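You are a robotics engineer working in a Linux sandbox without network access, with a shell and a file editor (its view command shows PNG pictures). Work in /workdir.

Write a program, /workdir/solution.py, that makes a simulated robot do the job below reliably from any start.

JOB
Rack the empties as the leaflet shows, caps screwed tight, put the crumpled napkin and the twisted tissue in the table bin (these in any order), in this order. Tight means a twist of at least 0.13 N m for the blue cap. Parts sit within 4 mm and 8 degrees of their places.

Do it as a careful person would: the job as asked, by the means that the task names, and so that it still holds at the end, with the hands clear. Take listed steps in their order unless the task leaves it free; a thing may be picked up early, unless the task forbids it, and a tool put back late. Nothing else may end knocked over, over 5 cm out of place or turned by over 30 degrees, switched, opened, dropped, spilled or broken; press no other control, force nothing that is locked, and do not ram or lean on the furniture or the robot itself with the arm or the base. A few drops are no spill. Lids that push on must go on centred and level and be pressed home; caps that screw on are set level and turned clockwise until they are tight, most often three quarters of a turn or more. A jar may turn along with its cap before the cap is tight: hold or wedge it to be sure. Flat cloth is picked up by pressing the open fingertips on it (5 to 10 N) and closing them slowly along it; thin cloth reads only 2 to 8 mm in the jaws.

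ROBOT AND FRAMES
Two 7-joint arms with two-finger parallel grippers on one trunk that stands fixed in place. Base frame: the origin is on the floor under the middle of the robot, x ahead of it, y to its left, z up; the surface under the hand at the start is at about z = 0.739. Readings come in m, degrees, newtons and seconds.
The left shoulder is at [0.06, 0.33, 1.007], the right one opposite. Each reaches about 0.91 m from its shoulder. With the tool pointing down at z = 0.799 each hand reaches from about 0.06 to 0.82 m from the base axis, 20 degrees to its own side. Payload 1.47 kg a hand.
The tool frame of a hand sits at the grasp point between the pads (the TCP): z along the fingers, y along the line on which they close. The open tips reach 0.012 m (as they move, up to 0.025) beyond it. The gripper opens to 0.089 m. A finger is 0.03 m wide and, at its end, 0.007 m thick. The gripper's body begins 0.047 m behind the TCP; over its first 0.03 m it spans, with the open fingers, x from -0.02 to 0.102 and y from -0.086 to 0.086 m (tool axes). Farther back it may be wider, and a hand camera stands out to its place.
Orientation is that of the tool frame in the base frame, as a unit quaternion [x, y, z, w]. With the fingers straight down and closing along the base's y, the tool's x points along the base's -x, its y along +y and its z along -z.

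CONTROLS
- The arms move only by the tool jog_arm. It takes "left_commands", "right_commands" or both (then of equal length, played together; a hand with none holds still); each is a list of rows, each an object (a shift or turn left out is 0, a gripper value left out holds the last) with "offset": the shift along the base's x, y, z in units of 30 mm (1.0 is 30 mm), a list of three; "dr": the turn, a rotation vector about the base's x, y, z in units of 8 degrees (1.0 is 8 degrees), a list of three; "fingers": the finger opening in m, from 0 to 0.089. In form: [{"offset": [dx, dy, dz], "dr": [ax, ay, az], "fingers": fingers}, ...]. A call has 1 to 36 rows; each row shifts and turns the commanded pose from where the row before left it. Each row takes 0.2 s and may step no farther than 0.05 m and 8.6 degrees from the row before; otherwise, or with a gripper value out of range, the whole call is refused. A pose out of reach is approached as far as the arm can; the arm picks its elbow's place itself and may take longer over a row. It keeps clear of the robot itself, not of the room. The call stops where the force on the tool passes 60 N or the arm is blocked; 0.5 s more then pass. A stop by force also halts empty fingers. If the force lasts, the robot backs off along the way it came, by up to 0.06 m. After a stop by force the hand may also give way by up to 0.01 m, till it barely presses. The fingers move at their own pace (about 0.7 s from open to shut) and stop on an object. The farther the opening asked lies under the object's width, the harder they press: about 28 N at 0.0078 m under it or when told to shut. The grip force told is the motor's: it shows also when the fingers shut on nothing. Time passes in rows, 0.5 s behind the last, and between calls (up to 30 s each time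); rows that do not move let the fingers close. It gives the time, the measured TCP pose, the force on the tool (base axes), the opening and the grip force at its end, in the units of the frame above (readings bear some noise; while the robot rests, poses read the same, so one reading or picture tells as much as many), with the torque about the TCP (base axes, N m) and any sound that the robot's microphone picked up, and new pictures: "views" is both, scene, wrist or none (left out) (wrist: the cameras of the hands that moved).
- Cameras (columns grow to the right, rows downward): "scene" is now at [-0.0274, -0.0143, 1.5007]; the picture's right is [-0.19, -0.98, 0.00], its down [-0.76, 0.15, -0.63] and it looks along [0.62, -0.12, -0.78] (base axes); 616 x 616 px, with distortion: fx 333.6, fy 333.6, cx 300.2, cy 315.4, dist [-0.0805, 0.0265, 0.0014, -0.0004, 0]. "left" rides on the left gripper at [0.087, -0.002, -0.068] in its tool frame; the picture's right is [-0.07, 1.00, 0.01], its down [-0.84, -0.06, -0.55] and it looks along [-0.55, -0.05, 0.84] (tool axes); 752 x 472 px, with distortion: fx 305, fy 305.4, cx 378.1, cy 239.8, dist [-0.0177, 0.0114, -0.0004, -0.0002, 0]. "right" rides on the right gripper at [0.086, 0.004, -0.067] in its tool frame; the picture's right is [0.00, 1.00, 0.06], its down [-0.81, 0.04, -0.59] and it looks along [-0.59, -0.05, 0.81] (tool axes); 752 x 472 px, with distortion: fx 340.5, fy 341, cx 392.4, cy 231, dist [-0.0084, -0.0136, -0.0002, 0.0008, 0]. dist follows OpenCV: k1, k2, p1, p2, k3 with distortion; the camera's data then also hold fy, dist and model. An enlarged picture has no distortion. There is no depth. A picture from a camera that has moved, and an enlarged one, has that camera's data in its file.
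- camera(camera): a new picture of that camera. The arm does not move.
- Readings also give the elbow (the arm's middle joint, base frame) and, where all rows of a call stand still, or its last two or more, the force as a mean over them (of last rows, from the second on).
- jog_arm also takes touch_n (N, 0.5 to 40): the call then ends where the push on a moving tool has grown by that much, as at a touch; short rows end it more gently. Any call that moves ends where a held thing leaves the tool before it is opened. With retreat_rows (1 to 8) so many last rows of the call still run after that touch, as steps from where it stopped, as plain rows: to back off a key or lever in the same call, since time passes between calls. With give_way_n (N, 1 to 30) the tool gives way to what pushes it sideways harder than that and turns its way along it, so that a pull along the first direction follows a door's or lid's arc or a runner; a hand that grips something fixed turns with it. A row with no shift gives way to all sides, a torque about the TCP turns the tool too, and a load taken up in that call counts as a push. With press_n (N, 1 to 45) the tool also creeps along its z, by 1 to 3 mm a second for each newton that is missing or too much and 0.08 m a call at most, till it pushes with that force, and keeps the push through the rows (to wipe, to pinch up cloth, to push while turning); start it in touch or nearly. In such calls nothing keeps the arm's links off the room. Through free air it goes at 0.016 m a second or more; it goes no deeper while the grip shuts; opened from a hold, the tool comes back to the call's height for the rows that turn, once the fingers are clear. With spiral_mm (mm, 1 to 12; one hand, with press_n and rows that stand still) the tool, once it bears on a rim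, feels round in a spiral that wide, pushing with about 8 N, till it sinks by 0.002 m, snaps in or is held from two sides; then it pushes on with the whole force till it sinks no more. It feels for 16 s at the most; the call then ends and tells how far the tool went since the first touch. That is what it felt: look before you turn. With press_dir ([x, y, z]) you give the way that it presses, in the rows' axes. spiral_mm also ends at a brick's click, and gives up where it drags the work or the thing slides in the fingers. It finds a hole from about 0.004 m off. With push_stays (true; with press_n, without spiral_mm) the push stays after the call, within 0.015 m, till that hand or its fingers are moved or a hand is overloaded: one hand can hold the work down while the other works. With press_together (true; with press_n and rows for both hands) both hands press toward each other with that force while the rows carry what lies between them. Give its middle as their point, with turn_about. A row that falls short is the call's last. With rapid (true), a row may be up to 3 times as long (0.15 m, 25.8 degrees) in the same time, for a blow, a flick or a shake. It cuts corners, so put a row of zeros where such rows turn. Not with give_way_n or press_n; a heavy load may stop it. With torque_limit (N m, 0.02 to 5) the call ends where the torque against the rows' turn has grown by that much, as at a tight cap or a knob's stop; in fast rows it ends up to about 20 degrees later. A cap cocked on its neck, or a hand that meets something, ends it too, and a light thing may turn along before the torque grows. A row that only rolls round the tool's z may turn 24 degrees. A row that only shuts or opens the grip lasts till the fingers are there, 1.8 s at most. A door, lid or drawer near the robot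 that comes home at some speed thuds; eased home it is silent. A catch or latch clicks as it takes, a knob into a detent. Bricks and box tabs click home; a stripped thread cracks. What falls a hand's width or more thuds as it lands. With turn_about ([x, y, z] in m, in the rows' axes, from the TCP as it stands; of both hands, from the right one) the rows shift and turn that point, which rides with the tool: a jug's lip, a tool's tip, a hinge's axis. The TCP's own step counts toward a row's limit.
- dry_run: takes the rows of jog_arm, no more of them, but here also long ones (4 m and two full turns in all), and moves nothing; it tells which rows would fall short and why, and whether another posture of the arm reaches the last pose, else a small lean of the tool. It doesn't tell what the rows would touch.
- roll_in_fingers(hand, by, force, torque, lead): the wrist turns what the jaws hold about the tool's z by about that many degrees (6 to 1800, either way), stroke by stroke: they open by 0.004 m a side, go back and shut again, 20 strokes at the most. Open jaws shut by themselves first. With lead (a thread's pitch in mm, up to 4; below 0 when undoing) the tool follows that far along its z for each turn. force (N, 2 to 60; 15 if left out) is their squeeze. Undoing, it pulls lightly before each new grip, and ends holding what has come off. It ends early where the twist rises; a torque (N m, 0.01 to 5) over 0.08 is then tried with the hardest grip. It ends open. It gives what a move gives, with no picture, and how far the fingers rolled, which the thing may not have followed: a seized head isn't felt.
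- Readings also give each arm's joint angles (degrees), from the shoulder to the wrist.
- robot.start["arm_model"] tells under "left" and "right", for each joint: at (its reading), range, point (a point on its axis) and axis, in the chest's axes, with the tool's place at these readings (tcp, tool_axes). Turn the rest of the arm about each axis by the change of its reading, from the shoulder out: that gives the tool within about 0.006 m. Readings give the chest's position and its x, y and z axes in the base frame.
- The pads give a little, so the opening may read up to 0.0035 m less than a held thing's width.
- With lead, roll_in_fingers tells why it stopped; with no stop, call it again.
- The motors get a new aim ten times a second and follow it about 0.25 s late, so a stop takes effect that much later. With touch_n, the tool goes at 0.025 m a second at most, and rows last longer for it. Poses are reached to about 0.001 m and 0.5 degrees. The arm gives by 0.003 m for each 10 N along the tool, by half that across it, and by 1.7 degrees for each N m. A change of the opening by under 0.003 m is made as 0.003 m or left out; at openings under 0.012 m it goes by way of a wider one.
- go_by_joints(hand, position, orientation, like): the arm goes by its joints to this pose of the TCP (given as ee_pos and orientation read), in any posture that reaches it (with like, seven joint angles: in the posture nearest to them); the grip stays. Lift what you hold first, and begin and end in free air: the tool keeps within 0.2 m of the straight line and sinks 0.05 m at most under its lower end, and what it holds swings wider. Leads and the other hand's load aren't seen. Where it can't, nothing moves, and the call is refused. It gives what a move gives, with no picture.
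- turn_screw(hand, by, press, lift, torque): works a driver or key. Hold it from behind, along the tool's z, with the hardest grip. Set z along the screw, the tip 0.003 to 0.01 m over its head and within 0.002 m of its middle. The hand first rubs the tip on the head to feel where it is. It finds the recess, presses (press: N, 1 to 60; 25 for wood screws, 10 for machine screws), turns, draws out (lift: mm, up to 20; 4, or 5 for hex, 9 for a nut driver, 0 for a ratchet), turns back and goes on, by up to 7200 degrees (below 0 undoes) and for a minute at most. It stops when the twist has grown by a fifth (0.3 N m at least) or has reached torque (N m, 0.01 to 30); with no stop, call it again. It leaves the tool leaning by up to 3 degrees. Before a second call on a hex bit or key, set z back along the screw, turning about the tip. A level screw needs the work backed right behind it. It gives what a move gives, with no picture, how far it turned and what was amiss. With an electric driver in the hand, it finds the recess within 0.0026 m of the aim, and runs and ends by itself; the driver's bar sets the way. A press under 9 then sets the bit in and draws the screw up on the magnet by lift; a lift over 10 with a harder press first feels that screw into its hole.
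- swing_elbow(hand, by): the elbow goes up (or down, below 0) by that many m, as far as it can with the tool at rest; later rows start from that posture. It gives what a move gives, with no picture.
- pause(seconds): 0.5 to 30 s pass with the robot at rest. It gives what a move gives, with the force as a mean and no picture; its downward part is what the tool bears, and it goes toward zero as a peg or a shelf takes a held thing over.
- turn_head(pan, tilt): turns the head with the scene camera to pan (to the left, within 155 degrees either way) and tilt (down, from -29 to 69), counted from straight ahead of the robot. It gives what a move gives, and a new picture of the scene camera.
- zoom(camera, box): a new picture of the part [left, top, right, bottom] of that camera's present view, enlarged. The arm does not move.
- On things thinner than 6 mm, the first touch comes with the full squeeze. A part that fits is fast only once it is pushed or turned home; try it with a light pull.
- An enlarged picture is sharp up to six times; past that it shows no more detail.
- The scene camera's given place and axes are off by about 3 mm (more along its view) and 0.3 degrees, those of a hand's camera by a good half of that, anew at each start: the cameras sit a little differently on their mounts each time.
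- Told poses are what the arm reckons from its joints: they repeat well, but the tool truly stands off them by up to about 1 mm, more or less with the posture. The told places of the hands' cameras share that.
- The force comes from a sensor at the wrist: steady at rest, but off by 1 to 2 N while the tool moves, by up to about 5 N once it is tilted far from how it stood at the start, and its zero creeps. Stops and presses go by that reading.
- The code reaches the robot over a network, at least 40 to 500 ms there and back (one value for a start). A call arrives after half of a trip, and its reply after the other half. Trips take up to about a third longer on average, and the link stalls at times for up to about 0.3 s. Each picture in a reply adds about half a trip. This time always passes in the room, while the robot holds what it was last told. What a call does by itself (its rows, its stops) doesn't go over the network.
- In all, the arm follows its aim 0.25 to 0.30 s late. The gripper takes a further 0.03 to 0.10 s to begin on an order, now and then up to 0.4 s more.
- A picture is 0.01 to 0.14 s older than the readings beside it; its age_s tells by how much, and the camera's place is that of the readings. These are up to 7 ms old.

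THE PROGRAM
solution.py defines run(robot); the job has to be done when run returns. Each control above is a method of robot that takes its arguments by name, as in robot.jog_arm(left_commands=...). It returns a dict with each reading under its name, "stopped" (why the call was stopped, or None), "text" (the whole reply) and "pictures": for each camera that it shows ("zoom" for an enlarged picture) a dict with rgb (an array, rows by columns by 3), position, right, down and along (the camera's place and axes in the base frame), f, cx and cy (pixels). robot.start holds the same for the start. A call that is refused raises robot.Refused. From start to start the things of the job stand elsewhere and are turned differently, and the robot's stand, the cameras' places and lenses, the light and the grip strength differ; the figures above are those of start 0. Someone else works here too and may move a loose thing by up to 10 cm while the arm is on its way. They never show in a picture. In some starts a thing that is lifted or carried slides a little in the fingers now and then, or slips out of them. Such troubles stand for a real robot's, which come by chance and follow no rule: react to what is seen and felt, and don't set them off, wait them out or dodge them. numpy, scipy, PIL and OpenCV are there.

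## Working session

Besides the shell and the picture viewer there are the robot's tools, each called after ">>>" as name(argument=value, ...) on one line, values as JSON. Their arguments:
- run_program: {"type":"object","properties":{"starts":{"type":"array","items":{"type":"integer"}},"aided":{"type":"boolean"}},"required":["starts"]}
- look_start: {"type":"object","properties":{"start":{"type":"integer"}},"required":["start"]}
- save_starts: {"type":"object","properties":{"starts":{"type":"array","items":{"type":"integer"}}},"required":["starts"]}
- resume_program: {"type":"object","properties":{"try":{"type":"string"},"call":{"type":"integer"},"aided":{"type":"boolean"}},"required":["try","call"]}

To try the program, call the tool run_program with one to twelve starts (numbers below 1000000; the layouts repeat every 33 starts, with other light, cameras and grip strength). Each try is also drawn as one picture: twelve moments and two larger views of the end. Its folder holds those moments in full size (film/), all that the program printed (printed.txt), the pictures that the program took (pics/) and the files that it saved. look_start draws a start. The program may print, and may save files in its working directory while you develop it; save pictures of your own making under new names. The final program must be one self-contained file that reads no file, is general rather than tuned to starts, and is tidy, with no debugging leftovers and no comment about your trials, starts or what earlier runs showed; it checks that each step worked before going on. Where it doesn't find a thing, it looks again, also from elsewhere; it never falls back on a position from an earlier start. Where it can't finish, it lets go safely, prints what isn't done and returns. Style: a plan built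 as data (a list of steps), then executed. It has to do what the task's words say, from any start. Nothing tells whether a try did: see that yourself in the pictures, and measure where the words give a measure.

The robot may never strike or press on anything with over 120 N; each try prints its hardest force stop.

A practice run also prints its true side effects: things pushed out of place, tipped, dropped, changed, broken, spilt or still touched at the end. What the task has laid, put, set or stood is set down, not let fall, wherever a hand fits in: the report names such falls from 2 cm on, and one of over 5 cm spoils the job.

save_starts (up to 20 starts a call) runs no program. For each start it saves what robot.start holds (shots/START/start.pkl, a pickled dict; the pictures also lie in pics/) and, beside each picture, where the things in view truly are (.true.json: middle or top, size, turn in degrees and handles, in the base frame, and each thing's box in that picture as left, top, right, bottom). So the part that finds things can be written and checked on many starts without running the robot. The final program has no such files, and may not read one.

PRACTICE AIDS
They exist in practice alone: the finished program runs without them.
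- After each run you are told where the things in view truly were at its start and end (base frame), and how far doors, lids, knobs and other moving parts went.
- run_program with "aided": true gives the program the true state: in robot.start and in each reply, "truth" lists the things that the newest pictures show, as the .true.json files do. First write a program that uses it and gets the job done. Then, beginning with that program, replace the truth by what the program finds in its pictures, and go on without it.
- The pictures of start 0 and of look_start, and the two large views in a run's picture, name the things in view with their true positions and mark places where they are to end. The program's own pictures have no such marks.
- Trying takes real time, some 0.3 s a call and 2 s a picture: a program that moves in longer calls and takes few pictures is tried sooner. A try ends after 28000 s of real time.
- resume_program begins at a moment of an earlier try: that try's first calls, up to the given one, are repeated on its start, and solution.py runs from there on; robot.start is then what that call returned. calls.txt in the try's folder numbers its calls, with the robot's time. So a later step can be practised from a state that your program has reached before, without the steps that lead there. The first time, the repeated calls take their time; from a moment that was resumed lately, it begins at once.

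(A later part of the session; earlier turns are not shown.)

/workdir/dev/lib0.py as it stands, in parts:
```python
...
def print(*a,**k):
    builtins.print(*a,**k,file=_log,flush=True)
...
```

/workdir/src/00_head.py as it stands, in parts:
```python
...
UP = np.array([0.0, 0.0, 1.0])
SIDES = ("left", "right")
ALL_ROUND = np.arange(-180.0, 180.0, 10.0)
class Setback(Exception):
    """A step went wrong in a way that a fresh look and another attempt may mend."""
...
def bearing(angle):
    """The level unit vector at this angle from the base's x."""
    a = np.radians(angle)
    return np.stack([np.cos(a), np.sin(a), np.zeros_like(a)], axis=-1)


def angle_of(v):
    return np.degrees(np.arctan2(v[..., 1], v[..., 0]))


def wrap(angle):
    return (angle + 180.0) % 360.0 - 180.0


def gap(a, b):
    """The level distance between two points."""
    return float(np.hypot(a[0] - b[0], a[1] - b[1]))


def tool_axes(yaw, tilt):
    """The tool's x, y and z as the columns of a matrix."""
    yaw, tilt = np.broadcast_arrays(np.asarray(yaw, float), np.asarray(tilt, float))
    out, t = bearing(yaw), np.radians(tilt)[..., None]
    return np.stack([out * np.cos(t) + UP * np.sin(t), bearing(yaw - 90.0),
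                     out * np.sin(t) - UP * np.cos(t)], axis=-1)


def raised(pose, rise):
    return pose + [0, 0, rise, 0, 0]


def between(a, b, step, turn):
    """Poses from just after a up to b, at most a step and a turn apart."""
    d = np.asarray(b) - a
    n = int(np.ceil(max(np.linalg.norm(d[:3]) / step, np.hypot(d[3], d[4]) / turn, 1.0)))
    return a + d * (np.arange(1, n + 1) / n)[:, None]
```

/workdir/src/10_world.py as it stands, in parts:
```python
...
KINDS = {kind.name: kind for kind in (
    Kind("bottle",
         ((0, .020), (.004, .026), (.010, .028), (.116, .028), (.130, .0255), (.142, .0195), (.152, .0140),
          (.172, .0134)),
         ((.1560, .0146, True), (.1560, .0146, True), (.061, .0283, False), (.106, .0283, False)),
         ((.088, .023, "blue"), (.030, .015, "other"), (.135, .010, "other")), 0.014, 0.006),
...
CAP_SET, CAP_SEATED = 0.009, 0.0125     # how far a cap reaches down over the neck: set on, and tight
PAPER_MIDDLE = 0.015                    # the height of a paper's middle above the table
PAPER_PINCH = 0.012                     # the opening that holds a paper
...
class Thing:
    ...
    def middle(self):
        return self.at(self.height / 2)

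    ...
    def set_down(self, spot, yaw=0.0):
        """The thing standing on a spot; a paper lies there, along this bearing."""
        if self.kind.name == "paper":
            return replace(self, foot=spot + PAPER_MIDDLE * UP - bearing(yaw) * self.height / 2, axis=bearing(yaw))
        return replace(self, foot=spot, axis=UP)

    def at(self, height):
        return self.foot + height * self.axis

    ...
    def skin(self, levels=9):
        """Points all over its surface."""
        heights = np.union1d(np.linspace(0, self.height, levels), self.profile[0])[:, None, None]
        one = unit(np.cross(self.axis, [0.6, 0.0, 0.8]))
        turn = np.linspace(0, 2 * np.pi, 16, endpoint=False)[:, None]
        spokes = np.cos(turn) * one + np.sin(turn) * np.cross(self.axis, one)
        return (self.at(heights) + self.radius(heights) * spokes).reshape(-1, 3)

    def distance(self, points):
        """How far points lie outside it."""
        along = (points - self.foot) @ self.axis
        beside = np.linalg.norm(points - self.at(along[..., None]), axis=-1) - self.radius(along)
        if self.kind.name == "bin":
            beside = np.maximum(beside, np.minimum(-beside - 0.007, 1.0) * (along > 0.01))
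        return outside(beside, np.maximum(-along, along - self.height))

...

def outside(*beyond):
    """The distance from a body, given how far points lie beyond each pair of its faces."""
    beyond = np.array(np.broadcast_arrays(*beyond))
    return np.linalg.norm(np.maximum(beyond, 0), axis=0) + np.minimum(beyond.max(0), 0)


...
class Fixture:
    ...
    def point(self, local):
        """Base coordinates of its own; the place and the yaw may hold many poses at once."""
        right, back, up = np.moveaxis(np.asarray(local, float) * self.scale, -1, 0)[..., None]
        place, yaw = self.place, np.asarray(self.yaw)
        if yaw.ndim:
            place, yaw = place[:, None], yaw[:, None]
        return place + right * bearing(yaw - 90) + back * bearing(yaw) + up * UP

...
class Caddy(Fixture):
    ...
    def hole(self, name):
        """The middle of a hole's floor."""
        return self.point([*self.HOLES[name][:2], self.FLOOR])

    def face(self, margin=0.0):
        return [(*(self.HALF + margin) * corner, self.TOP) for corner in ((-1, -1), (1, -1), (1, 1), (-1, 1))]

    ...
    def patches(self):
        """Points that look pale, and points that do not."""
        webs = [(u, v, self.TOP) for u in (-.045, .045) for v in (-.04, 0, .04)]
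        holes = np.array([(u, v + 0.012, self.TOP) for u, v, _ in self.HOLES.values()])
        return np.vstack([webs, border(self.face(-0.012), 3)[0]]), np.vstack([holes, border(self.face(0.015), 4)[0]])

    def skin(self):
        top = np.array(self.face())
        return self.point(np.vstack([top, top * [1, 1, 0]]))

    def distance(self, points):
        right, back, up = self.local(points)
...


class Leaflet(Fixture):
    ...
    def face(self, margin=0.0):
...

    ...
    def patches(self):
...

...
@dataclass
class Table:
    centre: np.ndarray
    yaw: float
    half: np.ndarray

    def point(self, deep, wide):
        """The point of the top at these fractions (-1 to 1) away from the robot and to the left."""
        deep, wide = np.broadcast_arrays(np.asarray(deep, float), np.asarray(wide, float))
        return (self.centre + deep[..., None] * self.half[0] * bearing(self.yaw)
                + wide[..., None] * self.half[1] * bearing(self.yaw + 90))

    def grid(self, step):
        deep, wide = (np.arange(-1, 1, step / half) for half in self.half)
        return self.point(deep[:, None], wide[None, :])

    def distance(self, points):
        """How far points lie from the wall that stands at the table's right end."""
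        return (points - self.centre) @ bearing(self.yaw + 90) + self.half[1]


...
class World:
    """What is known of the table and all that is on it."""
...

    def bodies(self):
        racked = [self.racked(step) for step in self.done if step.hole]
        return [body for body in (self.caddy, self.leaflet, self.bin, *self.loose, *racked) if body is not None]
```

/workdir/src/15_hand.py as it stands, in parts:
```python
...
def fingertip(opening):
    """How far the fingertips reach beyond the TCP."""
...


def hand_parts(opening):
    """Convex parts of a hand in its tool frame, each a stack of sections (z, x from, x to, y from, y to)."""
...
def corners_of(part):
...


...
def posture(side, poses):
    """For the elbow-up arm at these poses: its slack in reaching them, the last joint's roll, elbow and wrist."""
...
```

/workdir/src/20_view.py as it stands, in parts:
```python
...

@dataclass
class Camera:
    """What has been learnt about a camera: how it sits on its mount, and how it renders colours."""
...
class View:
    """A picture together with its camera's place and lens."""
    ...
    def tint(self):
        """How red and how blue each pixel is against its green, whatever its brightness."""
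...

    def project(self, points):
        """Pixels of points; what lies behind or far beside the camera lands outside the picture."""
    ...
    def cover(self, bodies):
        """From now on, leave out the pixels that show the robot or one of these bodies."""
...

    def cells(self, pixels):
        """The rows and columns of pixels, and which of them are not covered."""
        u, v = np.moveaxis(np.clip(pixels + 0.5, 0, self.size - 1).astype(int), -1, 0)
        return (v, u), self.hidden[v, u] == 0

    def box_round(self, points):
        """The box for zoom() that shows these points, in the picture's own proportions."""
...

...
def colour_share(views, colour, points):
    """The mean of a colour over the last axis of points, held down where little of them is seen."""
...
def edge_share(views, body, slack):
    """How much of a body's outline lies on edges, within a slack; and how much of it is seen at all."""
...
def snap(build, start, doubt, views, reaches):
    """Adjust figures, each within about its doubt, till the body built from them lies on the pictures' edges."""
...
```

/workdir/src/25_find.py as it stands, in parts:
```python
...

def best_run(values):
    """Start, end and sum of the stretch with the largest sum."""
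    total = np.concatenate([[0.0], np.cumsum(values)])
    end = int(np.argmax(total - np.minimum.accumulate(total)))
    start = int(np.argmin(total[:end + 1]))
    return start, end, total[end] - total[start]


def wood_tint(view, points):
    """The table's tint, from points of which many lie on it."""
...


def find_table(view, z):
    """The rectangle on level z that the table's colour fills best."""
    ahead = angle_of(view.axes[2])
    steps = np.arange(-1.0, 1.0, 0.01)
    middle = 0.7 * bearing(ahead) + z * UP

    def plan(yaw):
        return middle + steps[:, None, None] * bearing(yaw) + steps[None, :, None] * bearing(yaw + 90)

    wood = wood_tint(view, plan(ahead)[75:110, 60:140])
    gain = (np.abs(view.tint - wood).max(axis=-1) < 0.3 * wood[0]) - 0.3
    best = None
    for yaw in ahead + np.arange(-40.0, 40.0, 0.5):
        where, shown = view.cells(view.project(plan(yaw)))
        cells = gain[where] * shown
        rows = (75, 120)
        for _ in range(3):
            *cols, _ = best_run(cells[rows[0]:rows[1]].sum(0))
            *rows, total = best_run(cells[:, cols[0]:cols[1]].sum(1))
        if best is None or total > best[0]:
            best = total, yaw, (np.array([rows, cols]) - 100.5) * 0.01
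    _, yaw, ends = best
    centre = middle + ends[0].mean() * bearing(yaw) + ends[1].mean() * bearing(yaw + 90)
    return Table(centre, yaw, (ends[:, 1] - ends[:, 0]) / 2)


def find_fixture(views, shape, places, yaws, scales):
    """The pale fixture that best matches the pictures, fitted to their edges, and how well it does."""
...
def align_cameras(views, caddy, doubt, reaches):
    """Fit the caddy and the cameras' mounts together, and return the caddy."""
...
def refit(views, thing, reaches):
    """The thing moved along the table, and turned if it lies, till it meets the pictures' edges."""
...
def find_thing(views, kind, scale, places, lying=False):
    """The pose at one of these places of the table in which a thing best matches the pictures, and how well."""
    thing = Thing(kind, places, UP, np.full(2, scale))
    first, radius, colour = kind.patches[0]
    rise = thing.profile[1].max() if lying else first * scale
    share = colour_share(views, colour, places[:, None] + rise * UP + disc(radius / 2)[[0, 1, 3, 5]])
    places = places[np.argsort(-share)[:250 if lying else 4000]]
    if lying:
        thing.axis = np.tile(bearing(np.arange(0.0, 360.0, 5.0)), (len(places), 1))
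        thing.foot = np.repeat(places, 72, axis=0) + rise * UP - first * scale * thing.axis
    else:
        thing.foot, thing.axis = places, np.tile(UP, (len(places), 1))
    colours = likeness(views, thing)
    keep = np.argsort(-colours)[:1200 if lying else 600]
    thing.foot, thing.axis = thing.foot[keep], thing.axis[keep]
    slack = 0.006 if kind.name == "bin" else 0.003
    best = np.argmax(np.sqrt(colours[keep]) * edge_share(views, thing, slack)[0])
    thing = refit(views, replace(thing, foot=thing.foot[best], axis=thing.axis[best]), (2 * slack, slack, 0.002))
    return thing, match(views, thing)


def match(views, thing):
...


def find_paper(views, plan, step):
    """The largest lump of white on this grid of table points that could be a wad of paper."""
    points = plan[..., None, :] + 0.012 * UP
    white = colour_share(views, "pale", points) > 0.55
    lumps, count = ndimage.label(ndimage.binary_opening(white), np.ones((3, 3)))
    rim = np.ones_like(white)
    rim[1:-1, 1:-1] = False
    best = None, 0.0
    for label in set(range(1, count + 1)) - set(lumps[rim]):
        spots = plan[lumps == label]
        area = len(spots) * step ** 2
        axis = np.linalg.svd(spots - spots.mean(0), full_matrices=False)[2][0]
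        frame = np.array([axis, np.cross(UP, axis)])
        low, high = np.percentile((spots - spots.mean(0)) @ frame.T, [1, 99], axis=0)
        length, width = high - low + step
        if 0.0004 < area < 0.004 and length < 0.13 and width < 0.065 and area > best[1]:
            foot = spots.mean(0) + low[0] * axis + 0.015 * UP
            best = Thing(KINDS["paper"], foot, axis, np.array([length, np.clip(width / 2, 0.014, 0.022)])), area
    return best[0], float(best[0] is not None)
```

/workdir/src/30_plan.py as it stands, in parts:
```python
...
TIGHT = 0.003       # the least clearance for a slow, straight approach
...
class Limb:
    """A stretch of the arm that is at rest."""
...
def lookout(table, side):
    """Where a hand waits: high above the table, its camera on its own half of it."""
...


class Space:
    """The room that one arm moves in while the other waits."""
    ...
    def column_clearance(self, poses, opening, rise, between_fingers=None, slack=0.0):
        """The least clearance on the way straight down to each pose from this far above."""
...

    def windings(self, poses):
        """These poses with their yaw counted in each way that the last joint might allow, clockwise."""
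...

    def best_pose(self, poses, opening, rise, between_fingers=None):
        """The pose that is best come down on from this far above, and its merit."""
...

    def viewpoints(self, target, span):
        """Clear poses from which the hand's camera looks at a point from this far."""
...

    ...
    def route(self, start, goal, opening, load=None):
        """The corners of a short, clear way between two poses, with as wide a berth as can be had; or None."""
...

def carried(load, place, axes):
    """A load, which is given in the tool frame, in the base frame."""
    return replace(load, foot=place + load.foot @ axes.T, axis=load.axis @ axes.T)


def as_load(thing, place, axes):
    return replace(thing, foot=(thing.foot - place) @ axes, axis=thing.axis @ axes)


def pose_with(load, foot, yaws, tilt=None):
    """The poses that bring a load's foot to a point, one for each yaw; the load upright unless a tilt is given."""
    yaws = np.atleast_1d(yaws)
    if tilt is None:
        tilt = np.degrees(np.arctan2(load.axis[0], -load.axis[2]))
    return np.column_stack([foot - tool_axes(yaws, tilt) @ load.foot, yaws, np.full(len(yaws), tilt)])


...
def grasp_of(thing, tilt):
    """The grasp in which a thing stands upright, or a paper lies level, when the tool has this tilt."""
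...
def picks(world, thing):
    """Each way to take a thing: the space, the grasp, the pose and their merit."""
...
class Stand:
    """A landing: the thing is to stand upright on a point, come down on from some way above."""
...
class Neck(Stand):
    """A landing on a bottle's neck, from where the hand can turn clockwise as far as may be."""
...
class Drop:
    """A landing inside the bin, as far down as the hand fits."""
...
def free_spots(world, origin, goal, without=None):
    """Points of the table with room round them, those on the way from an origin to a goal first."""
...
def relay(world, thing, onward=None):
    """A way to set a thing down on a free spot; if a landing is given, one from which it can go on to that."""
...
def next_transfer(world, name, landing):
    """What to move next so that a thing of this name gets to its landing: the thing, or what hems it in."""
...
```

```bash
cd /workdir && python3 - <<'E'
p='src/20_view.py'; s=open(p).read()
s=s.replace('''    def cells(self, pixels):
''','''    def cover_before(self, body, bodies):
        """Cover those of the bodies that stand between the camera and this one."""
        rays = self.origin + np.linspace(0.2, 0.96, 48)[:, None, None] * (body.skin()[::3] - self.origin)
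        self.cover([other for other in bodies if other is not body and other.distance(rays).min() < 0.003])

    def cells(self, pixels):
''')
open(p,'w').write(s)
p='src/25_find.py'; s=open(p).read()
s=s.replace('''    _, yaw, ends = best
''','''    _, yaw, ends = best
    ends[1, 0] = max(ends[1, 0], ends[1, 1] - Table.WIDTH)
''')
s=s.replace('''            foot = spots.mean(0) + low[0] * axis + 0.015 * UP
''','''            foot = spots.mean(0) + (low[0] - step / 2) * axis + PAPER_MIDDLE * UP
''')
s=s.rstrip('\n')+'''


def find_again(views, world, thing, spread):
    """A loose thing within this spread of where it was, and how well it matches there."""
    paper = thing.kind.name == "paper"
    steps = np.arange(-1, 1.01, 0.002 / (spread + 0.06 * paper))[:, None] * (spread + 0.06 * paper)
    plan = np.array([*thing.middle[:2], world.level]) + steps[:, None] * [1, 0, 0] + steps * [0, 1, 0]
    for view in views:
        if paper:
            view.cover([body for body in world.bodies() if body is not thing])
        else:
            view.cover_before(thing, world.bodies())
    if paper:
        return find_paper(views, plan, 0.002)
    stayed = refit(views, replace(thing, foot=thing.foot + (world.level - thing.skin()[:, 2].min()) * UP), FINE)
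    moved = find_thing(views, thing.kind, thing.scale, plan.reshape(-1, 3), thing.toppled)
    return max((stayed, match(views, stayed)), moved, key=lambda pair: pair[1])


def follow_caddy(views, caddy, reaches):
    """The caddy moved along the table till it meets the pictures' edges, and how well it does."""
    caddy = snap(lambda f: Caddy(caddy.place + [f[0], f[1], 0], caddy.yaw + f[2], caddy.scale),
                 np.zeros(3), [0.01, 0.01, 3.0], views, reaches)
    return caddy, edge_share(views, caddy, 0.0015)[0]


def find_load(view, load, place, axes):
    """A load slid and swung between the pads till it meets the picture's edges, and how well it does."""
    def build(figures):
        turn = Rotation.from_euler("y", figures[..., 3:], degrees=True)
        return carried(replace(load, foot=turn.apply(load.foot) + figures[..., :3], axis=turn.apply(load.axis)),
                       place, axes)

    slides = np.array(list(product(np.arange(-12, 13, 2) / 1000, [0], np.arange(-12, 19, 3) / 1000, range(-20, 21, 4))))
    coarse = slides[np.argmax(edge_share([view], build(slides), 0.0015)[0])]
    fits = [snap(build, start, [0.003, 0.0005, 0.003, 2.0], [view], FINE) for start in (np.zeros(4), coarse)]
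    shares = [edge_share([view], fit, 0.0005)[0] for fit in fits]
    best = int(shares[1] > shares[0] + 0.08)
    return as_load(fits[best], place, axes), shares[best]


'''
s=s.replace('''def best_run(values):''','''FINE = (0.004, 0.002, 0.001)        # how far an edge is sought in the rounds of a fit


def best_run(values):''',1)
s=s.replace('''    thing = Thing(kind, places, UP, np.full(2, scale))
''','''    thing = Thing(kind, places, UP, scale)
''').replace('else first * scale\n','else first * scale[0]\n').replace('- first * scale * thing.axis','- first * scale[0] * thing.axis')
open(p,'w').write(s)

p='src/10_world.py'; s=open(p).read()
s=s.replace('''class Table:
    centre''','''class Table:
    WIDTH = 1.29
    centre''')
s=s.replace('''def outside(*beyond):''','''def carried(load, place, axes):
    """A load, which is a thing given in the tool frame, in the base frame."""
    return replace(load, foot=place + load.foot @ axes.T, axis=load.axis @ axes.T)


def as_load(thing, place, axes):
    return replace(thing, foot=(thing.foot - place) @ axes, axis=thing.axis @ axes)


def outside(*beyond):''')
s=s.replace('''    def bodies(self):
        racked = [self.racked(step) for step in self.done if step.hole]
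        return [body for body in (self.caddy, self.leaflet, self.bin, *self.loose, *racked) if body is not None]
''','''    def in_caddy(self):
        return [self.racked(step) for step in self.done if step.hole]

    def bodies(self):
        return [body for body in (self.caddy, self.leaflet, self.bin, *self.loose, *self.in_caddy()) if body]

    def missing(self):
        """How many things of each name the open steps need that are not known to lie on the table."""
        needed = Counter(step.thing for step in PLAN if step.thing and step not in self.done)
        return needed - Counter(thing.kind.name for thing in self.loose)
''')
open(p,'w').write(s)
p='src/30_plan.py'; s=open(p).read()
s=s[:s.index('def carried(')]+s[s.index('def pose_with('):]
s=s.replace('''@dataclass
class Transfer:''','''def landing_of(world, step):
    if step.thing == "paper":
        return Drop(world.bin)
    return Neck(world.racked(step).foot, 0.04) if step.thing == "cap" else Stand(world.racked(step).foot, 0.06)


@dataclass
class Transfer:''')
open(p,'w').write(s)
E
cat > src/27_stock.py <<'E'
# ---------------------------------------------------------------------------------------------
# Taking stock of the table
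# ---------------------------------------------------------------------------------------------

SURE, LIKELY = 0.42, 0.28       # how well a thing matches the pictures


def locate_fixtures(world, wholes, views):
    """Bring caddy and leaflet up to date. The first sight of them also teaches each camera's colours."""
    table, share = world.table, 0.0
    for view in wholes:
        view.camera.wood = wood_tint(view, table.grid(0.02))
    if world.caddy:
        for view in views:
            view.cover([body for body in world.bodies() if isinstance(body, Thing)])
        caddy, share = follow_caddy(views, world.caddy, (0.008, *FINE))
    if share < 0.6:
        for view in views:
            view.cover([])
        caddy, _ = find_fixture(wholes, Caddy, table.grid(0.01).reshape(-1, 3), table.yaw + np.arange(-75, 76, 7.5), [1])
        if world.caddy:
            caddy = Caddy(np.array([*caddy.place[:2], world.level]), caddy.yaw, world.caddy.scale)
        else:
            caddy = align_cameras(views, caddy, [0.02, 0.02, 0.01, 8, 0.06], (0.012, 0.006, 0.003, 0.002))
        caddy, share = follow_caddy(views, caddy, (0.008, *FINE))
    if share < 0.35:
        raise Setback("the caddy is not to be seen")
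    world.caddy, table.centre[2] = caddy, caddy.place[2]
    if world.leaflet is None:
        for view in wholes:
            cells, _ = view.cells(view.project(caddy.point(caddy.patches()[0])))
            view.camera.white = np.median(view.tint[cells], axis=0)
        for view in wholes + views:
            view.colours = None
            view.cover([caddy])
        world.leaflet, _ = find_fixture(wholes, Leaflet, table.grid(0.015).reshape(-1, 3),
                                        table.yaw + np.arange(-30, 31, 5), [0.94, 1.0, 1.06])


def search(views, world, name):
    """The best match for a thing anywhere in reach that no known body accounts for, or None."""
    for view in views:
        view.cover(world.bodies())
    if name == "paper":
        return find_paper(views, world.table.grid(0.003), 0.003)[0]
    places = world.table.grid(0.004)[3:-3, 3:-3].reshape(-1, 3)
    places = places[np.min([np.linalg.norm((places - at)[:, :2], axis=1) for at in SHOULDER.values()], axis=0) < 0.96]
    kind, scale = KINDS[name], np.full(2, 1.0 if name == "bin" else world.caddy.scale)
    found = [find_thing(views, kind, scale, places)]
    if name == "bottle" or (found[0][1] < SURE and name not in ("bin", "cap")):
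        found.append(find_thing(views, kind, scale, places, lying=True))
    thing, share = max(found, key=lambda pair: pair[1])
    return thing if share > LIKELY else None


def follow(views, world, thing):
    """A known thing where it is now, or None if it is gone. What can't be seen is taken to have stayed."""
    found, share = find_again(views, world, thing, 0.012)
    if share > LIKELY:
        return found
    seen = sum(view.cells(view.project(thing.skin()))[1].mean() for view in views)
    return thing if seen < 0.7 else None


def take_stock(world, views):
    """Bring the bin and the loose things up to date, the plainest to see first."""
    world.bin = world.bin and follow(views, world, world.bin)
    world.loose = list(filter(None, [follow(views, world, thing) for thing in world.loose]))
    world.bin = world.bin or search(views, world, "bin")
    for name in ("cup", "can", "bottle", "paper", "cap", "glass"):
        while world.missing()[name] and (thing := search(views, world, name)):
            world.loose.append(thing)


E
cat > src/40_arms.py <<'E'
# ---------------------------------------------------------------------------------------------
# The arms
# ---------------------------------------------------------------------------------------------

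class Link:
    """The robot and its latest readings."""

    def __init__(self, robot):
        self.robot = robot
        self.readings = dict(robot.start)

    def call(self, control, **arguments):
        try:
            reply = getattr(self.robot, control)(**arguments)
        except self.robot.Refused as refusal:
            raise Setback(f"{control} was refused: {refusal}") from refusal
        self.readings.update(reply)
        return reply


class Arm:
    def __init__(self, link, side):
        self.link = link
        self.side = side
        self.grasp = None       # how it holds what it holds
        self.way_out = None     # while it is down among things: the opening that frees it, and the height to rise to

    def read(self, name):
        return np.array(self.link.readings[f"{self.side}_{name}"])

    @property
    def frame(self):
        return self.read("ee_pos"), Rotation.from_quat(self.read("orientation")).as_matrix()

    @property
    def opening(self):
        return float(self.read("grip_width"))

    @property
    def load(self):
        return self.grasp and self.grasp.load

    @property
    def pose(self):
        """The measured pose, its yaw counted on from the last joint so that it never wraps."""
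        place, axes = self.frame
        roll = self.read("joint angles")[6] * (1 if self.side == "left" else -1)
        guess = angle_of(place - SHOULDER[self.side]) + roll
        yaw = guess + wrap(angle_of(axes[:, 1]) + 90.0 - guess)
        return np.array([*place, yaw, np.degrees(np.arctan2(axes[2, 0], axes[:, 0] @ bearing(yaw)))])

    def parts(self, camera):
        """Points that outline each part of the arm that this camera may have in view."""
        place, axes = self.frame
        hand = [place + corners_of(part) @ axes.T for part in hand_parts(self.opening)]
        if camera == self.side:
            return hand[:4]
        shoulder = SHOULDER[self.side]
        joints = [shoulder - 0.27 * UP, shoulder, self.read("elbow"), place - 0.27 * axes[:, 2]]
        return hand + [Limb(a, b, 0.085).skin() for a, b in zip(joints, joints[1:])]

    def jog(self, rows, **options):
        """Play rows; returns why they were stopped, if they were."""
        for first in range(0, len(rows), 36):
            reply = self.link.call("jog_arm", **{f"{self.side}_commands": rows[first:first + 36]}, **options)
            if reply["stopped"]:
                return reply["stopped"]
        return None

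    def move(self, goal, step=0.03, **options):
        """Go straight to a pose."""
        here, axes, rows = self.pose, self.frame[1], []
        for pose in between(here, goal, step, 7.0):
            following = tool_axes(*pose[3:])
            spin = Rotation.from_matrix(following @ axes.T).as_rotvec(degrees=True)
            spin /= max(np.linalg.norm(spin) / 8.4, 1.0)
            rows.append({"offset": ((pose[:3] - here[:3]) / 0.03).tolist(), "dr": (spin / 8.0).tolist()})
            here, axes = pose, following
        return self.jog(rows, **options)

    def is_at(self, pose, within):
        """Whether it is within this distance of a pose; a degree counts as two millimetres."""
        return np.linalg.norm((self.pose - pose) * [1, 1, 1, 0.001, 0.002]) < within

    def reach(self, pose, within=0.0008):
        """Go straight to a pose through free air, and make sure of being there."""
        for _ in range(3):
            if self.is_at(pose, within):
                return
            if stopped := self.move(pose):
                raise Setback(stopped)
        if not self.is_at(pose, within + 0.002):
            raise Setback(f"the {self.side} arm fell short of its aim")

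    def travel(self, corners):
        """Follow a route, keeping the elbow up as the route has it."""
        for corner in corners:
            for pose in between(self.pose, corner, 1.0, 110.0):
                self.reach(pose, 0.008)
                if np.linalg.norm(self.read("elbow") - posture(self.side, self.pose)[2]) > 0.05:
                    self.link.call("swing_elbow", hand=self.side, by=0.2)

    def feel_down(self, pose, force, step):
        """Go down to a pose till the tool touches; returns how far above the pose it stopped."""
        self.move(pose, step, touch_n=force)
        return self.pose[2] - pose[2]

    def twist(self, centre, angle, press, torque):
        """Turn clockwise round an upright axis while pressing down; returns how far, and whether it met the torque."""
        before, count = self.pose, int(np.ceil(angle / 5.0))
        stopped = self.jog([{"dr": [0.0, 0.0, -float(angle) / count / 8.0]}] * count, torque_limit=torque,
                           turn_about=((centre - before[:3]) * [1, 1, 0]).tolist(), press_n=press, press_dir=[0, 0, -1])
        if stopped and "torque" not in stopped:
            raise Setback(stopped)
        return before[3] - self.pose[3], bool(stopped)

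    def grip(self, opening):
        if abs(opening - self.opening) > 0.001:
            self.jog([{"fingers": float(opening)}])

    def let_go(self):
        self.grip(self.grasp.release)
        self.grasp = None

    def back_out(self):
        """Rise straight up from among the things."""
        if self.way_out:
            opening, height = self.way_out
            if not self.grasp:
                self.grip(max(opening, self.opening))
            self.reach(raised(self.pose, max(height - self.pose[2], 0)), 0.004)
            self.way_out = None


E
cat > src/50_job.py <<'E'
# ---------------------------------------------------------------------------------------------
# Looking and getting about
# ---------------------------------------------------------------------------------------------

class Surveyor:
    """The robot as it looks over the table and moves its arms above it."""
    STRIPS = {"scene": ((-1, -0.3), (-0.35, 0.35), (0.3, 1)), "left": ((-0.25, 0.9),), "right": ((-0.9, 0.25),)}

    def __init__(self, robot):
        self.link = Link(robot)
        self.arms = {side: Arm(self.link, side) for side in SIDES}
        self.cameras = {name: Camera(np.array([3, 3, 5, 5, 5, 5]) * (0.001 if name == "scene" else 0.0006))
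                        for name in self.STRIPS}
        self.world = World(None)

    def look(self, camera, box=None):
        if box:
            picture = self.link.call("zoom", camera=camera, box=box)["pictures"]["zoom"]
        else:
            picture = self.link.call("camera", camera=camera)["pictures"][camera]
        return View(self.cameras[camera], picture, [part for arm in self.arms.values() for part in arm.parts(camera)])

    def steer(self, arm, pose):
        """Take an arm to a pose by a clear route."""
        if not arm.is_at(pose, 0.008):
            corners = Space(self.world, arm.side).route(arm.pose, pose, arm.opening, arm.load)
            if corners is None:
                raise Setback(f"there is no clear way for the {arm.side} arm")
            arm.travel(corners)

    def park(self, but=None):
        """Take the arms to their lookouts, the lower one first."""
        for arm in sorted(self.arms.values(), key=lambda arm: arm.pose[2]):
            if arm is not but:
                self.steer(arm, lookout(self.world.table, arm.side))

    def go(self, arm, pose, opening=None):
        """Take an arm to a pose with the other one out of the way; an empty hand arrives with this opening."""
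        self.park(but=arm)
        if opening:
            arm.grip(min(opening, arm.opening))
        self.steer(arm, pose)
        if opening:
            arm.grip(opening)

    def raise_hands(self):
        """Lift both hands out of the head's view, well above anything that may stand on a table."""
        for side, arm in self.arms.items():
            y = 0.3 if side == "left" else -0.3
            for pose in (raised(arm.pose, max(1.14 - arm.pose[2], 0)), [0.4, y, 1.18, 0, 0], [0.4, y, 1.3, 0, 45]):
                arm.move(np.array(pose, float))

    def look_round(self):
        """Pictures of the table from above, part by part."""
        views, table = [], self.world.table
        for side, wides in (("left", (0.65, 0.2)), ("right", (-0.6, -0.2))):
            for wide, deep in product(wides, (-0.6, 0.0)):
                poses = Space(self.world, side).viewpoints(table.point(deep, wide), 0.47)
                poses = poses[(poses[:, 2] > table.centre[2] + 0.31) & (np.abs(posture(side, poses)[1]) < 15)]
                if len(poses):
                    self.go(self.arms[side], poses[np.argmin(np.abs(poses[:, 4] - 30))], WIDE_OPEN)
                    views.append(self.look(side))
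        return views

    def survey(self, thorough=False):
        """Look over the table and bring what is known of it up to date; look from elsewhere for what is missing."""
        wholes, views, table = [], self.look_round() if thorough else [], self.world.table
        self.park()
        for arm in self.arms.values():
            arm.grip(WIDE_OPEN)
        for camera, strips in self.STRIPS.items():
            wholes.append(self.look(camera))
            for strip in strips:
                corners = table.point([-1, -1, 0.6, 0.6], strip * 2)
                views.append(self.look(camera, wholes[-1].box_round(np.vstack([corners, corners[2:] + 0.12 * UP]))))
        locate_fixtures(self.world, wholes, views + wholes[1:])
        take_stock(self.world, views + wholes[1:])

    def touch_table(self):
        """Find the table's level by a light touch on a free spot."""
        for spot, arm in product(free_spots(self.world, self.world.caddy.place, self.world.caddy.place),
                                 self.arms.values()):
            poses = np.array([[*(spot + fingertip(0.02) * UP), yaw, 0] for yaw in ALL_ROUND])
            pose, merit = Space(self.world, arm.side).best_pose(poses, 0.02, 0.10)
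            if merit > -3:
                self.go(arm, raised(pose, 0.10), 0.02)
                arm.way_out = 0.02, arm.pose[2]
                arm.feel_down(raised(pose, 0.012), 4.0, 0.005)
                above = arm.feel_down(raised(pose, -0.012), 3.0, 0.001) - 0.012
                arm.back_out()
                if abs(above) < 0.010:
                    self.world.table.centre[2] = self.world.caddy.place[2] = spot[2] + above
                    return
        raise Setback("the table was not felt where it is seen")

    def true_up_cameras(self):
        """Learn how the cameras sit on their mounts, from the caddy as seen from several sides."""
        caddy, views = self.world.caddy, []
        for side, arm in self.arms.items():
            poses = Space(self.world, side).viewpoints(caddy.point([0, 0, Caddy.TOP]), 0.28)
            for roll in (-90, 0, 90) if len(poses) else ():
                pose = poses[np.argmin(np.abs(posture(side, poses)[1] - roll) + np.abs(poses[:, 4] - 30 * (roll == 0)))]
                self.go(arm, pose, WIDE_OPEN)
                views.append(self.look(side))
        self.park()
        views.append(self.look("scene", self.look("scene").box_round(caddy.point(caddy.face(0.03)))))
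        for view in views:
            view.cover([body for body in self.world.bodies() if isinstance(body, Thing)])
        self.world.caddy = align_cameras(views, caddy, [0.01, 0.01, 0.0003, 3, 0.03], (0.008, *FINE, 0.001))


# ---------------------------------------------------------------------------------------------
# Doing the job
# ---------------------------------------------------------------------------------------------

ATTEMPTS = 6
CAP_TORQUE = 0.22       # N m, well over the twist that counts as tight


class Job(Surveyor):
    def carry_out(self, step):
        """Do a step, taking stock anew after each setback; returns whether it is done."""
        for attempt in range(ATTEMPTS):
            try:
                if attempt:
                    self.free_hands()
                    self.survey(thorough=attempt % 2 == 0)
                getattr(self, step.action)(step)
            except Setback as setback:
                print(f"{step}: {setback}")
            else:
                self.world.done.append(step)
                return True
        return False

    def free_hands(self):
        """Back out from among the things, and set down what a hand still holds."""
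        for arm in self.arms.values():
            arm.back_out()
            if arm.grasp and self.sees_load(arm, self.look(arm.side)):
                here = carried(arm.load, *arm.frame).foot
                space = Space(self.world, arm.side)
                for landing in map(Stand, free_spots(self.world, here, here)):
                    if arm.grasp and landing.pose(space, arm.grasp)[0] is not None:
                        self.set_aside(arm, landing)
            if arm.grasp:
                raise Setback("there is no free spot to set the load down on")

    def give_up(self):
        for tidy_up in (self.free_hands, self.park):
            try:
                tidy_up()
            except Setback as setback:
                print(setback)

    # The steps of the plan

    def get_bearings(self, _):
        """Find the table and all that is on it, its exact level, and how the cameras sit."""
        if not self.world.caddy:
            self.raise_hands()
            self.world.table = find_table(self.look("scene"), ROUGH_LEVEL)
            self.survey()
        if self.world.missing() or not self.world.bin:
            raise Setback("not all things are to be seen")
        self.touch_table()
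        self.true_up_cameras()
        self.survey()

    def free_the_hemmed_in(self, _):
        """Set aside what the hands could no longer get at once the caddy has filled."""
        for index, step in enumerate(PLAN):
            later = replace(self.world, loose=[], done=PLAN[:index])
            for thing in list(self.world.loose):
                if thing.kind.name == step.thing and not any(picks(later, thing)):
                    if transfer := relay(self.world, thing):
                        self.set_aside(self.take(transfer), transfer.landing)

    def rack(self, step):
        """Stand a thing in its hole."""
        if self.world.missing()[step.thing] and self.sits(step, self.inspect(step)):
            return
        arm = self.fetch(step)

        def locate(view):
            self.follow_caddy(view, carried(arm.load, *arm.frame))
            return landing_of(self.world, step)

        self.stand(arm, landing_of(self.world, step), locate)
        if not self.sits(step, self.look(arm.side)):
            raise Setback("it does not sit in its hole")

    def screw_on(self, step):
        """Set a cap level on its bottle and turn it tight."""
        if self.world.missing()["cap"] and self.sits(step, self.inspect(step)):
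            arm = self.regrip_cap(step)
            self.tighten(arm)
        else:
            arm = self.fetch(step)
            self.set_cap(arm, step)
            turned = self.tighten(arm)
            if turned < 150:
                arm.move(pose_with(arm.load, carried(arm.load, *arm.frame).foot, arm.pose[3] + min(turned, 40))[0])
                raise Setback("the cap jammed before it had run down its thread")
        arm.let_go()
        arm.back_out()
        if not self.sits(step, self.look(arm.side)):
            raise Setback("the cap is not on its bottle")

    def throw_away(self, step):
        """Lower a paper into the bin and let it go there."""
        arm, world = self.fetch(step), self.world
        for _ in range(2):
            landing = Drop(world.bin)
            pose = self.hover(arm, landing)
            view = self.look(arm.side)
            self.check_load(arm, view)
            view.robot_parts.append(carried(arm.load, *arm.frame).skin())
            world.bin, share = find_again([view], world, world.bin, 0.02)
            if share < LIKELY:
                raise Setback("the bin is not where it was")
            if gap(world.bin.foot, landing.foot) < 0.002:
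                break
        arm.way_out = arm.grasp.release, arm.pose[2]
        if arm.feel_down(pose, 4.0, 0.005) > 0.02:
            raise Setback("the hand met something above the bin")
        arm.let_go()
        arm.back_out()
        self.look(arm.side)

    def look_it_over(self, _):
        """With the hands clear, see that all is as it should be."""
        self.survey()

    # Taking things

    def fetch(self, step):
        """Get a step's thing into a hand that can bring it to its landing, by way of the table if need be."""
        for _ in range(5):
            if self.world.missing()[step.thing] or not self.world.bin:
                raise Setback("not all things are to be seen")
            landing = landing_of(self.world, step)
            transfer = next_transfer(self.world, step.thing, landing)
            if transfer is None:
                break
            arm = self.take(transfer)
            if transfer.landing is landing:
                return arm
            self.set_aside(arm, transfer.landing)
        raise Setback("no hand can bring it to its place")

    def spot(self, arm, thing, spread):
        """Bring a loose thing's place up to date from a hand's camera."""
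        found, share = find_again([self.look(arm.side)], self.world, thing, spread)
        if share < LIKELY:
            raise Setback(f"the {thing.kind.name} is not where it was")
        thing.foot, thing.axis, thing.scale = found.foot, found.axis, found.scale

    def take(self, transfer):
        """Come down on a thing as it is seen from just above, grip it and lift it; returns the arm."""
        arm, thing, grasp, pick = self.arms[transfer.side], transfer.thing, transfer.grasp, transfer.pick
        space, paper = Space(self.world, arm.side, thing), thing.kind.name == "paper"
        for _ in range(3):
            self.go(arm, raised(pick, grasp.rise), grasp.opening)
            self.spot(arm, thing, 0.025)
            grasp = grasp_of(thing, grasp.tilt)
            poses = space.windings(grasp.poses)
            pick = poses[np.argmin(np.abs(poses[:, 3] - pick[3]))]
            if space.column_clearance(pick[None], grasp.opening, grasp.rise, thing, slack=-0.007)[0] < TIGHT / 2:
                raise Setback(f"there is no room for the hand at the {thing.kind.name}")
            if arm.is_at(raised(pick, grasp.rise), 0.012):
                break
        arm.grip(grasp.opening)
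        arm.reach(raised(pick, grasp.rise))
        arm.way_out = grasp.opening, arm.pose[2]
        if arm.feel_down(pick, 4.0, 0.005) > 0.004:
            raise Setback(f"the hand met something above the {thing.kind.name}")
        seen = thing.middle
        if not paper:
            self.spot(arm, thing, 0.010)
        if gap(seen, thing.middle) > 0.005:
            raise Setback(f"the {thing.kind.name} has moved")
        arm.grip(PAPER_PINCH if paper else grasp.width - thing.kind.squeeze)
        arm.grasp = grasp
        self.world.loose.remove(thing)
        arm.back_out()
        self.check_load(arm, self.look(arm.side))
        return arm

    def sees_load(self, arm, view):
        """Whether the hand still holds its load; how the load sits in it is brought up to date."""
        if arm.load.kind.name == "paper":
            wad = carried(arm.load, *arm.frame).middle + np.linspace(-0.012, 0.012, 7)[:, None] * arm.frame[1][:, 0]
            held = colour_share([view], "pale", wad) > 0.3
        else:
            load, share = find_load(view, arm.load, *arm.frame)
            arm.grasp, held = replace(arm.grasp, load=load), share > 0.25
        if not held:
            arm.grasp = None
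        return held

    def check_load(self, arm, view):
        if not self.sees_load(arm, view):
            raise Setback("it is not in the hand")

    # Setting things down

    def hover(self, arm, landing):
        """Bring a load above its landing; returns the pose to let go in."""
        pose, _ = landing.pose(Space(self.world, arm.side), arm.grasp)
        if pose is None:
            raise Setback("as it sits in the hand, it can't be brought to its place")
        self.go(arm, raised(pose, landing.rise))
        return pose

    def line_up(self, arm, landing, locate):
        """Hold a load upright over its landing as both are seen from there; returns the pose to go down to."""
        for _ in range(3):
            yaw = self.hover(arm, landing)[3]
            view = self.look(arm.side)
            self.check_load(arm, view)
            landing = locate(view)
            aim = pose_with(arm.load, landing.foot, yaw)[0]
            if arm.is_at(raised(aim, landing.rise), 0.010):
                arm.reach(raised(aim, landing.rise))
                arm.way_out = arm.grasp.release, aim[2] + max(landing.rise, arm.grasp.rise - 0.015)
                return aim
        raise Setback("it can't be lined up with its place")

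    def stand(self, arm, landing, locate):
        """Lower a load till it stands on its landing, let go and rise."""
        for force in (4.0, 6.0, 8.0):
            aim = self.line_up(arm, landing, locate)
            foot = carried(arm.load, aim[:3], tool_axes(*aim[3:])).foot
            if arm.feel_down(raised(aim, 0.005), force, 0.005) < 0.002:
                arm.feel_down(raised(aim, -0.002), force - 1, 0.001)
            self.check_load(arm, self.look(arm.side))
            if abs(carried(arm.load, *arm.frame).foot[2] - foot[2]) < 0.004:
                arm.let_go()
                arm.back_out()
                return
            arm.back_out()
        raise Setback("it does not go all the way down")

    def set_aside(self, arm, landing):
        """Set a load down on a free spot of the table."""
        load = arm.load
        self.stand(arm, landing, lambda _: landing)
        if load.kind.name == "paper":
            load = replace(load, scale=np.array([2 * load.scale[1], 0.02]))
        self.world.loose.append(load.set_down(landing.foot, arm.pose[3]))

    def follow_caddy(self, view, held):
        view.cover([held, *(body for body in self.world.bodies() if isinstance(body, Thing))])
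        caddy, share = follow_caddy([view], self.world.caddy, FINE)
        if share < 0.5:
            raise Setback("the caddy is not where it was")
        self.world.caddy = caddy

    def inspect(self, step):
        """A close picture of a step's place."""
        thing = self.world.racked(step)
        top = thing.at(thing.height)
        side = min(SIDES, key=lambda side: gap(SHOULDER[side], top))
        poses = Space(self.world, side).viewpoints(top, 0.24)
        if not len(poses):
            raise Setback("there is no room to look at its place")
        self.go(self.arms[side], poses[np.argmin(np.abs(posture(side, poses)[1]) + np.abs(poses[:, 4] - 45))], WIDE_OPEN)
        return self.look(side)

    def sits(self, step, view):
        """Whether a picture shows a step's thing in its place."""
        thing = self.world.racked(step)
        view.cover_before(thing, [] if step.thing == "cap" else self.world.bodies())
        found = refit([view], thing, FINE)
        return gap(found.foot, thing.foot) < 0.004 and match([view], found) > LIKELY

    # Caps

    def find_neck(self, step, view, hidden_by=()):
        """The landing on a bottle's neck, as a picture shows it."""
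        bottle = self.world.racked(replace(step, thing="bottle"))
        view.cover(hidden_by)
        found = refit([view], bottle, FINE)
        if gap(found.foot, bottle.foot) > 0.005 or edge_share([view], found, 0.001)[0] < LIKELY:
            raise Setback("the bottle is not where it was")
        landing = landing_of(self.world, step)
        return replace(landing, foot=landing.foot + found.foot - bottle.foot)

    def set_cap(self, arm, step):
        """Lower the held cap over the neck till it rests on the thread."""
        for _ in range(3):
            aim = self.line_up(arm, landing_of(self.world, step),
                               lambda view: self.find_neck(step, view, [carried(arm.load, *arm.frame)]))
            arm.reach(raised(aim, CAP_SEATED + 0.005))
            if arm.feel_down(aim, 3.0, 0.001) < CAP_SEATED - CAP_SET / 2:
                return
            arm.back_out()
        raise Setback("the cap does not go over the neck")

    def regrip_cap(self, step):
        """Take hold of a cap that is on its bottle already; returns the arm."""
        cap, landing = self.world.racked(step), landing_of(self.world, step)
        ways = [(side, grasp_of(cap, tilt)) for side in SIDES for tilt in (0.0, 12.0, 24.0, 36.0)]
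        side, grasp = max(ways, key=lambda way: landing.pose(Space(self.world, way[0]), way[1])[1] + way[1].merit)
        arm, (pose, _) = self.arms[side], landing.pose(Space(self.world, side), grasp)
        if pose is None:
            raise Setback("no hand can turn the cap")
        self.go(arm, raised(pose, landing.rise), grasp.opening)
        pose = pose_with(grasp.load, refit([self.look(side)], cap, FINE).foot, pose[3])[0]
        arm.reach(raised(pose, landing.rise))
        arm.way_out = grasp.opening, arm.pose[2]
        if arm.feel_down(pose, 4.0, 0.005) > 0.004:
            raise Setback("the hand met something above the cap")
        arm.grip(grasp.width - cap.kind.squeeze)
        arm.grasp = grasp
        return arm

    def tighten(self, arm):
        """Turn the held cap, stroke by stroke, till it twice resists with the full torque; returns how far it went.

        The press holds the bottle against the caddy's floor; it grows where the bottle turns along.
        """
        grasp, turned, stops = arm.grasp, 0.0, 0
        centre = carried(grasp.load, *arm.frame).foot
        stroke = Neck(centre, 0.0).stroke(Space(self.world, arm.side), grasp)[:, 3]
        first, last = arm.pose[3], stroke.min(initial=arm.pose[3] - 40)
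        while stops < 2:
            if turned > 1400:
                raise Setback("the cap does not come tight")
            if arm.pose[3] - last < 20:
                centre[2] = carried(grasp.load, *arm.frame).foot[2]
                arm.let_go()
                for pose in pose_with(grasp.load, centre, np.linspace(arm.pose[3], first, int((first - last) / 45) + 2)[1:]):
                    arm.reach(pose, 0.003)
                arm.reach(pose)
                arm.grip(grasp.width - grasp.load.kind.squeeze)
                arm.grasp = grasp
            press = float(np.interp(turned, [150, 250, 650, 1000], [6, 20, 20, 38]))
            angle, resisted = arm.twist(centre, min(arm.pose[3] - last, 140), press, CAP_TORQUE)
            turned, stops = turned + angle, (stops * (angle < 30) + 1) * resisted
        return turned


def run(robot):
    job = Job(robot)
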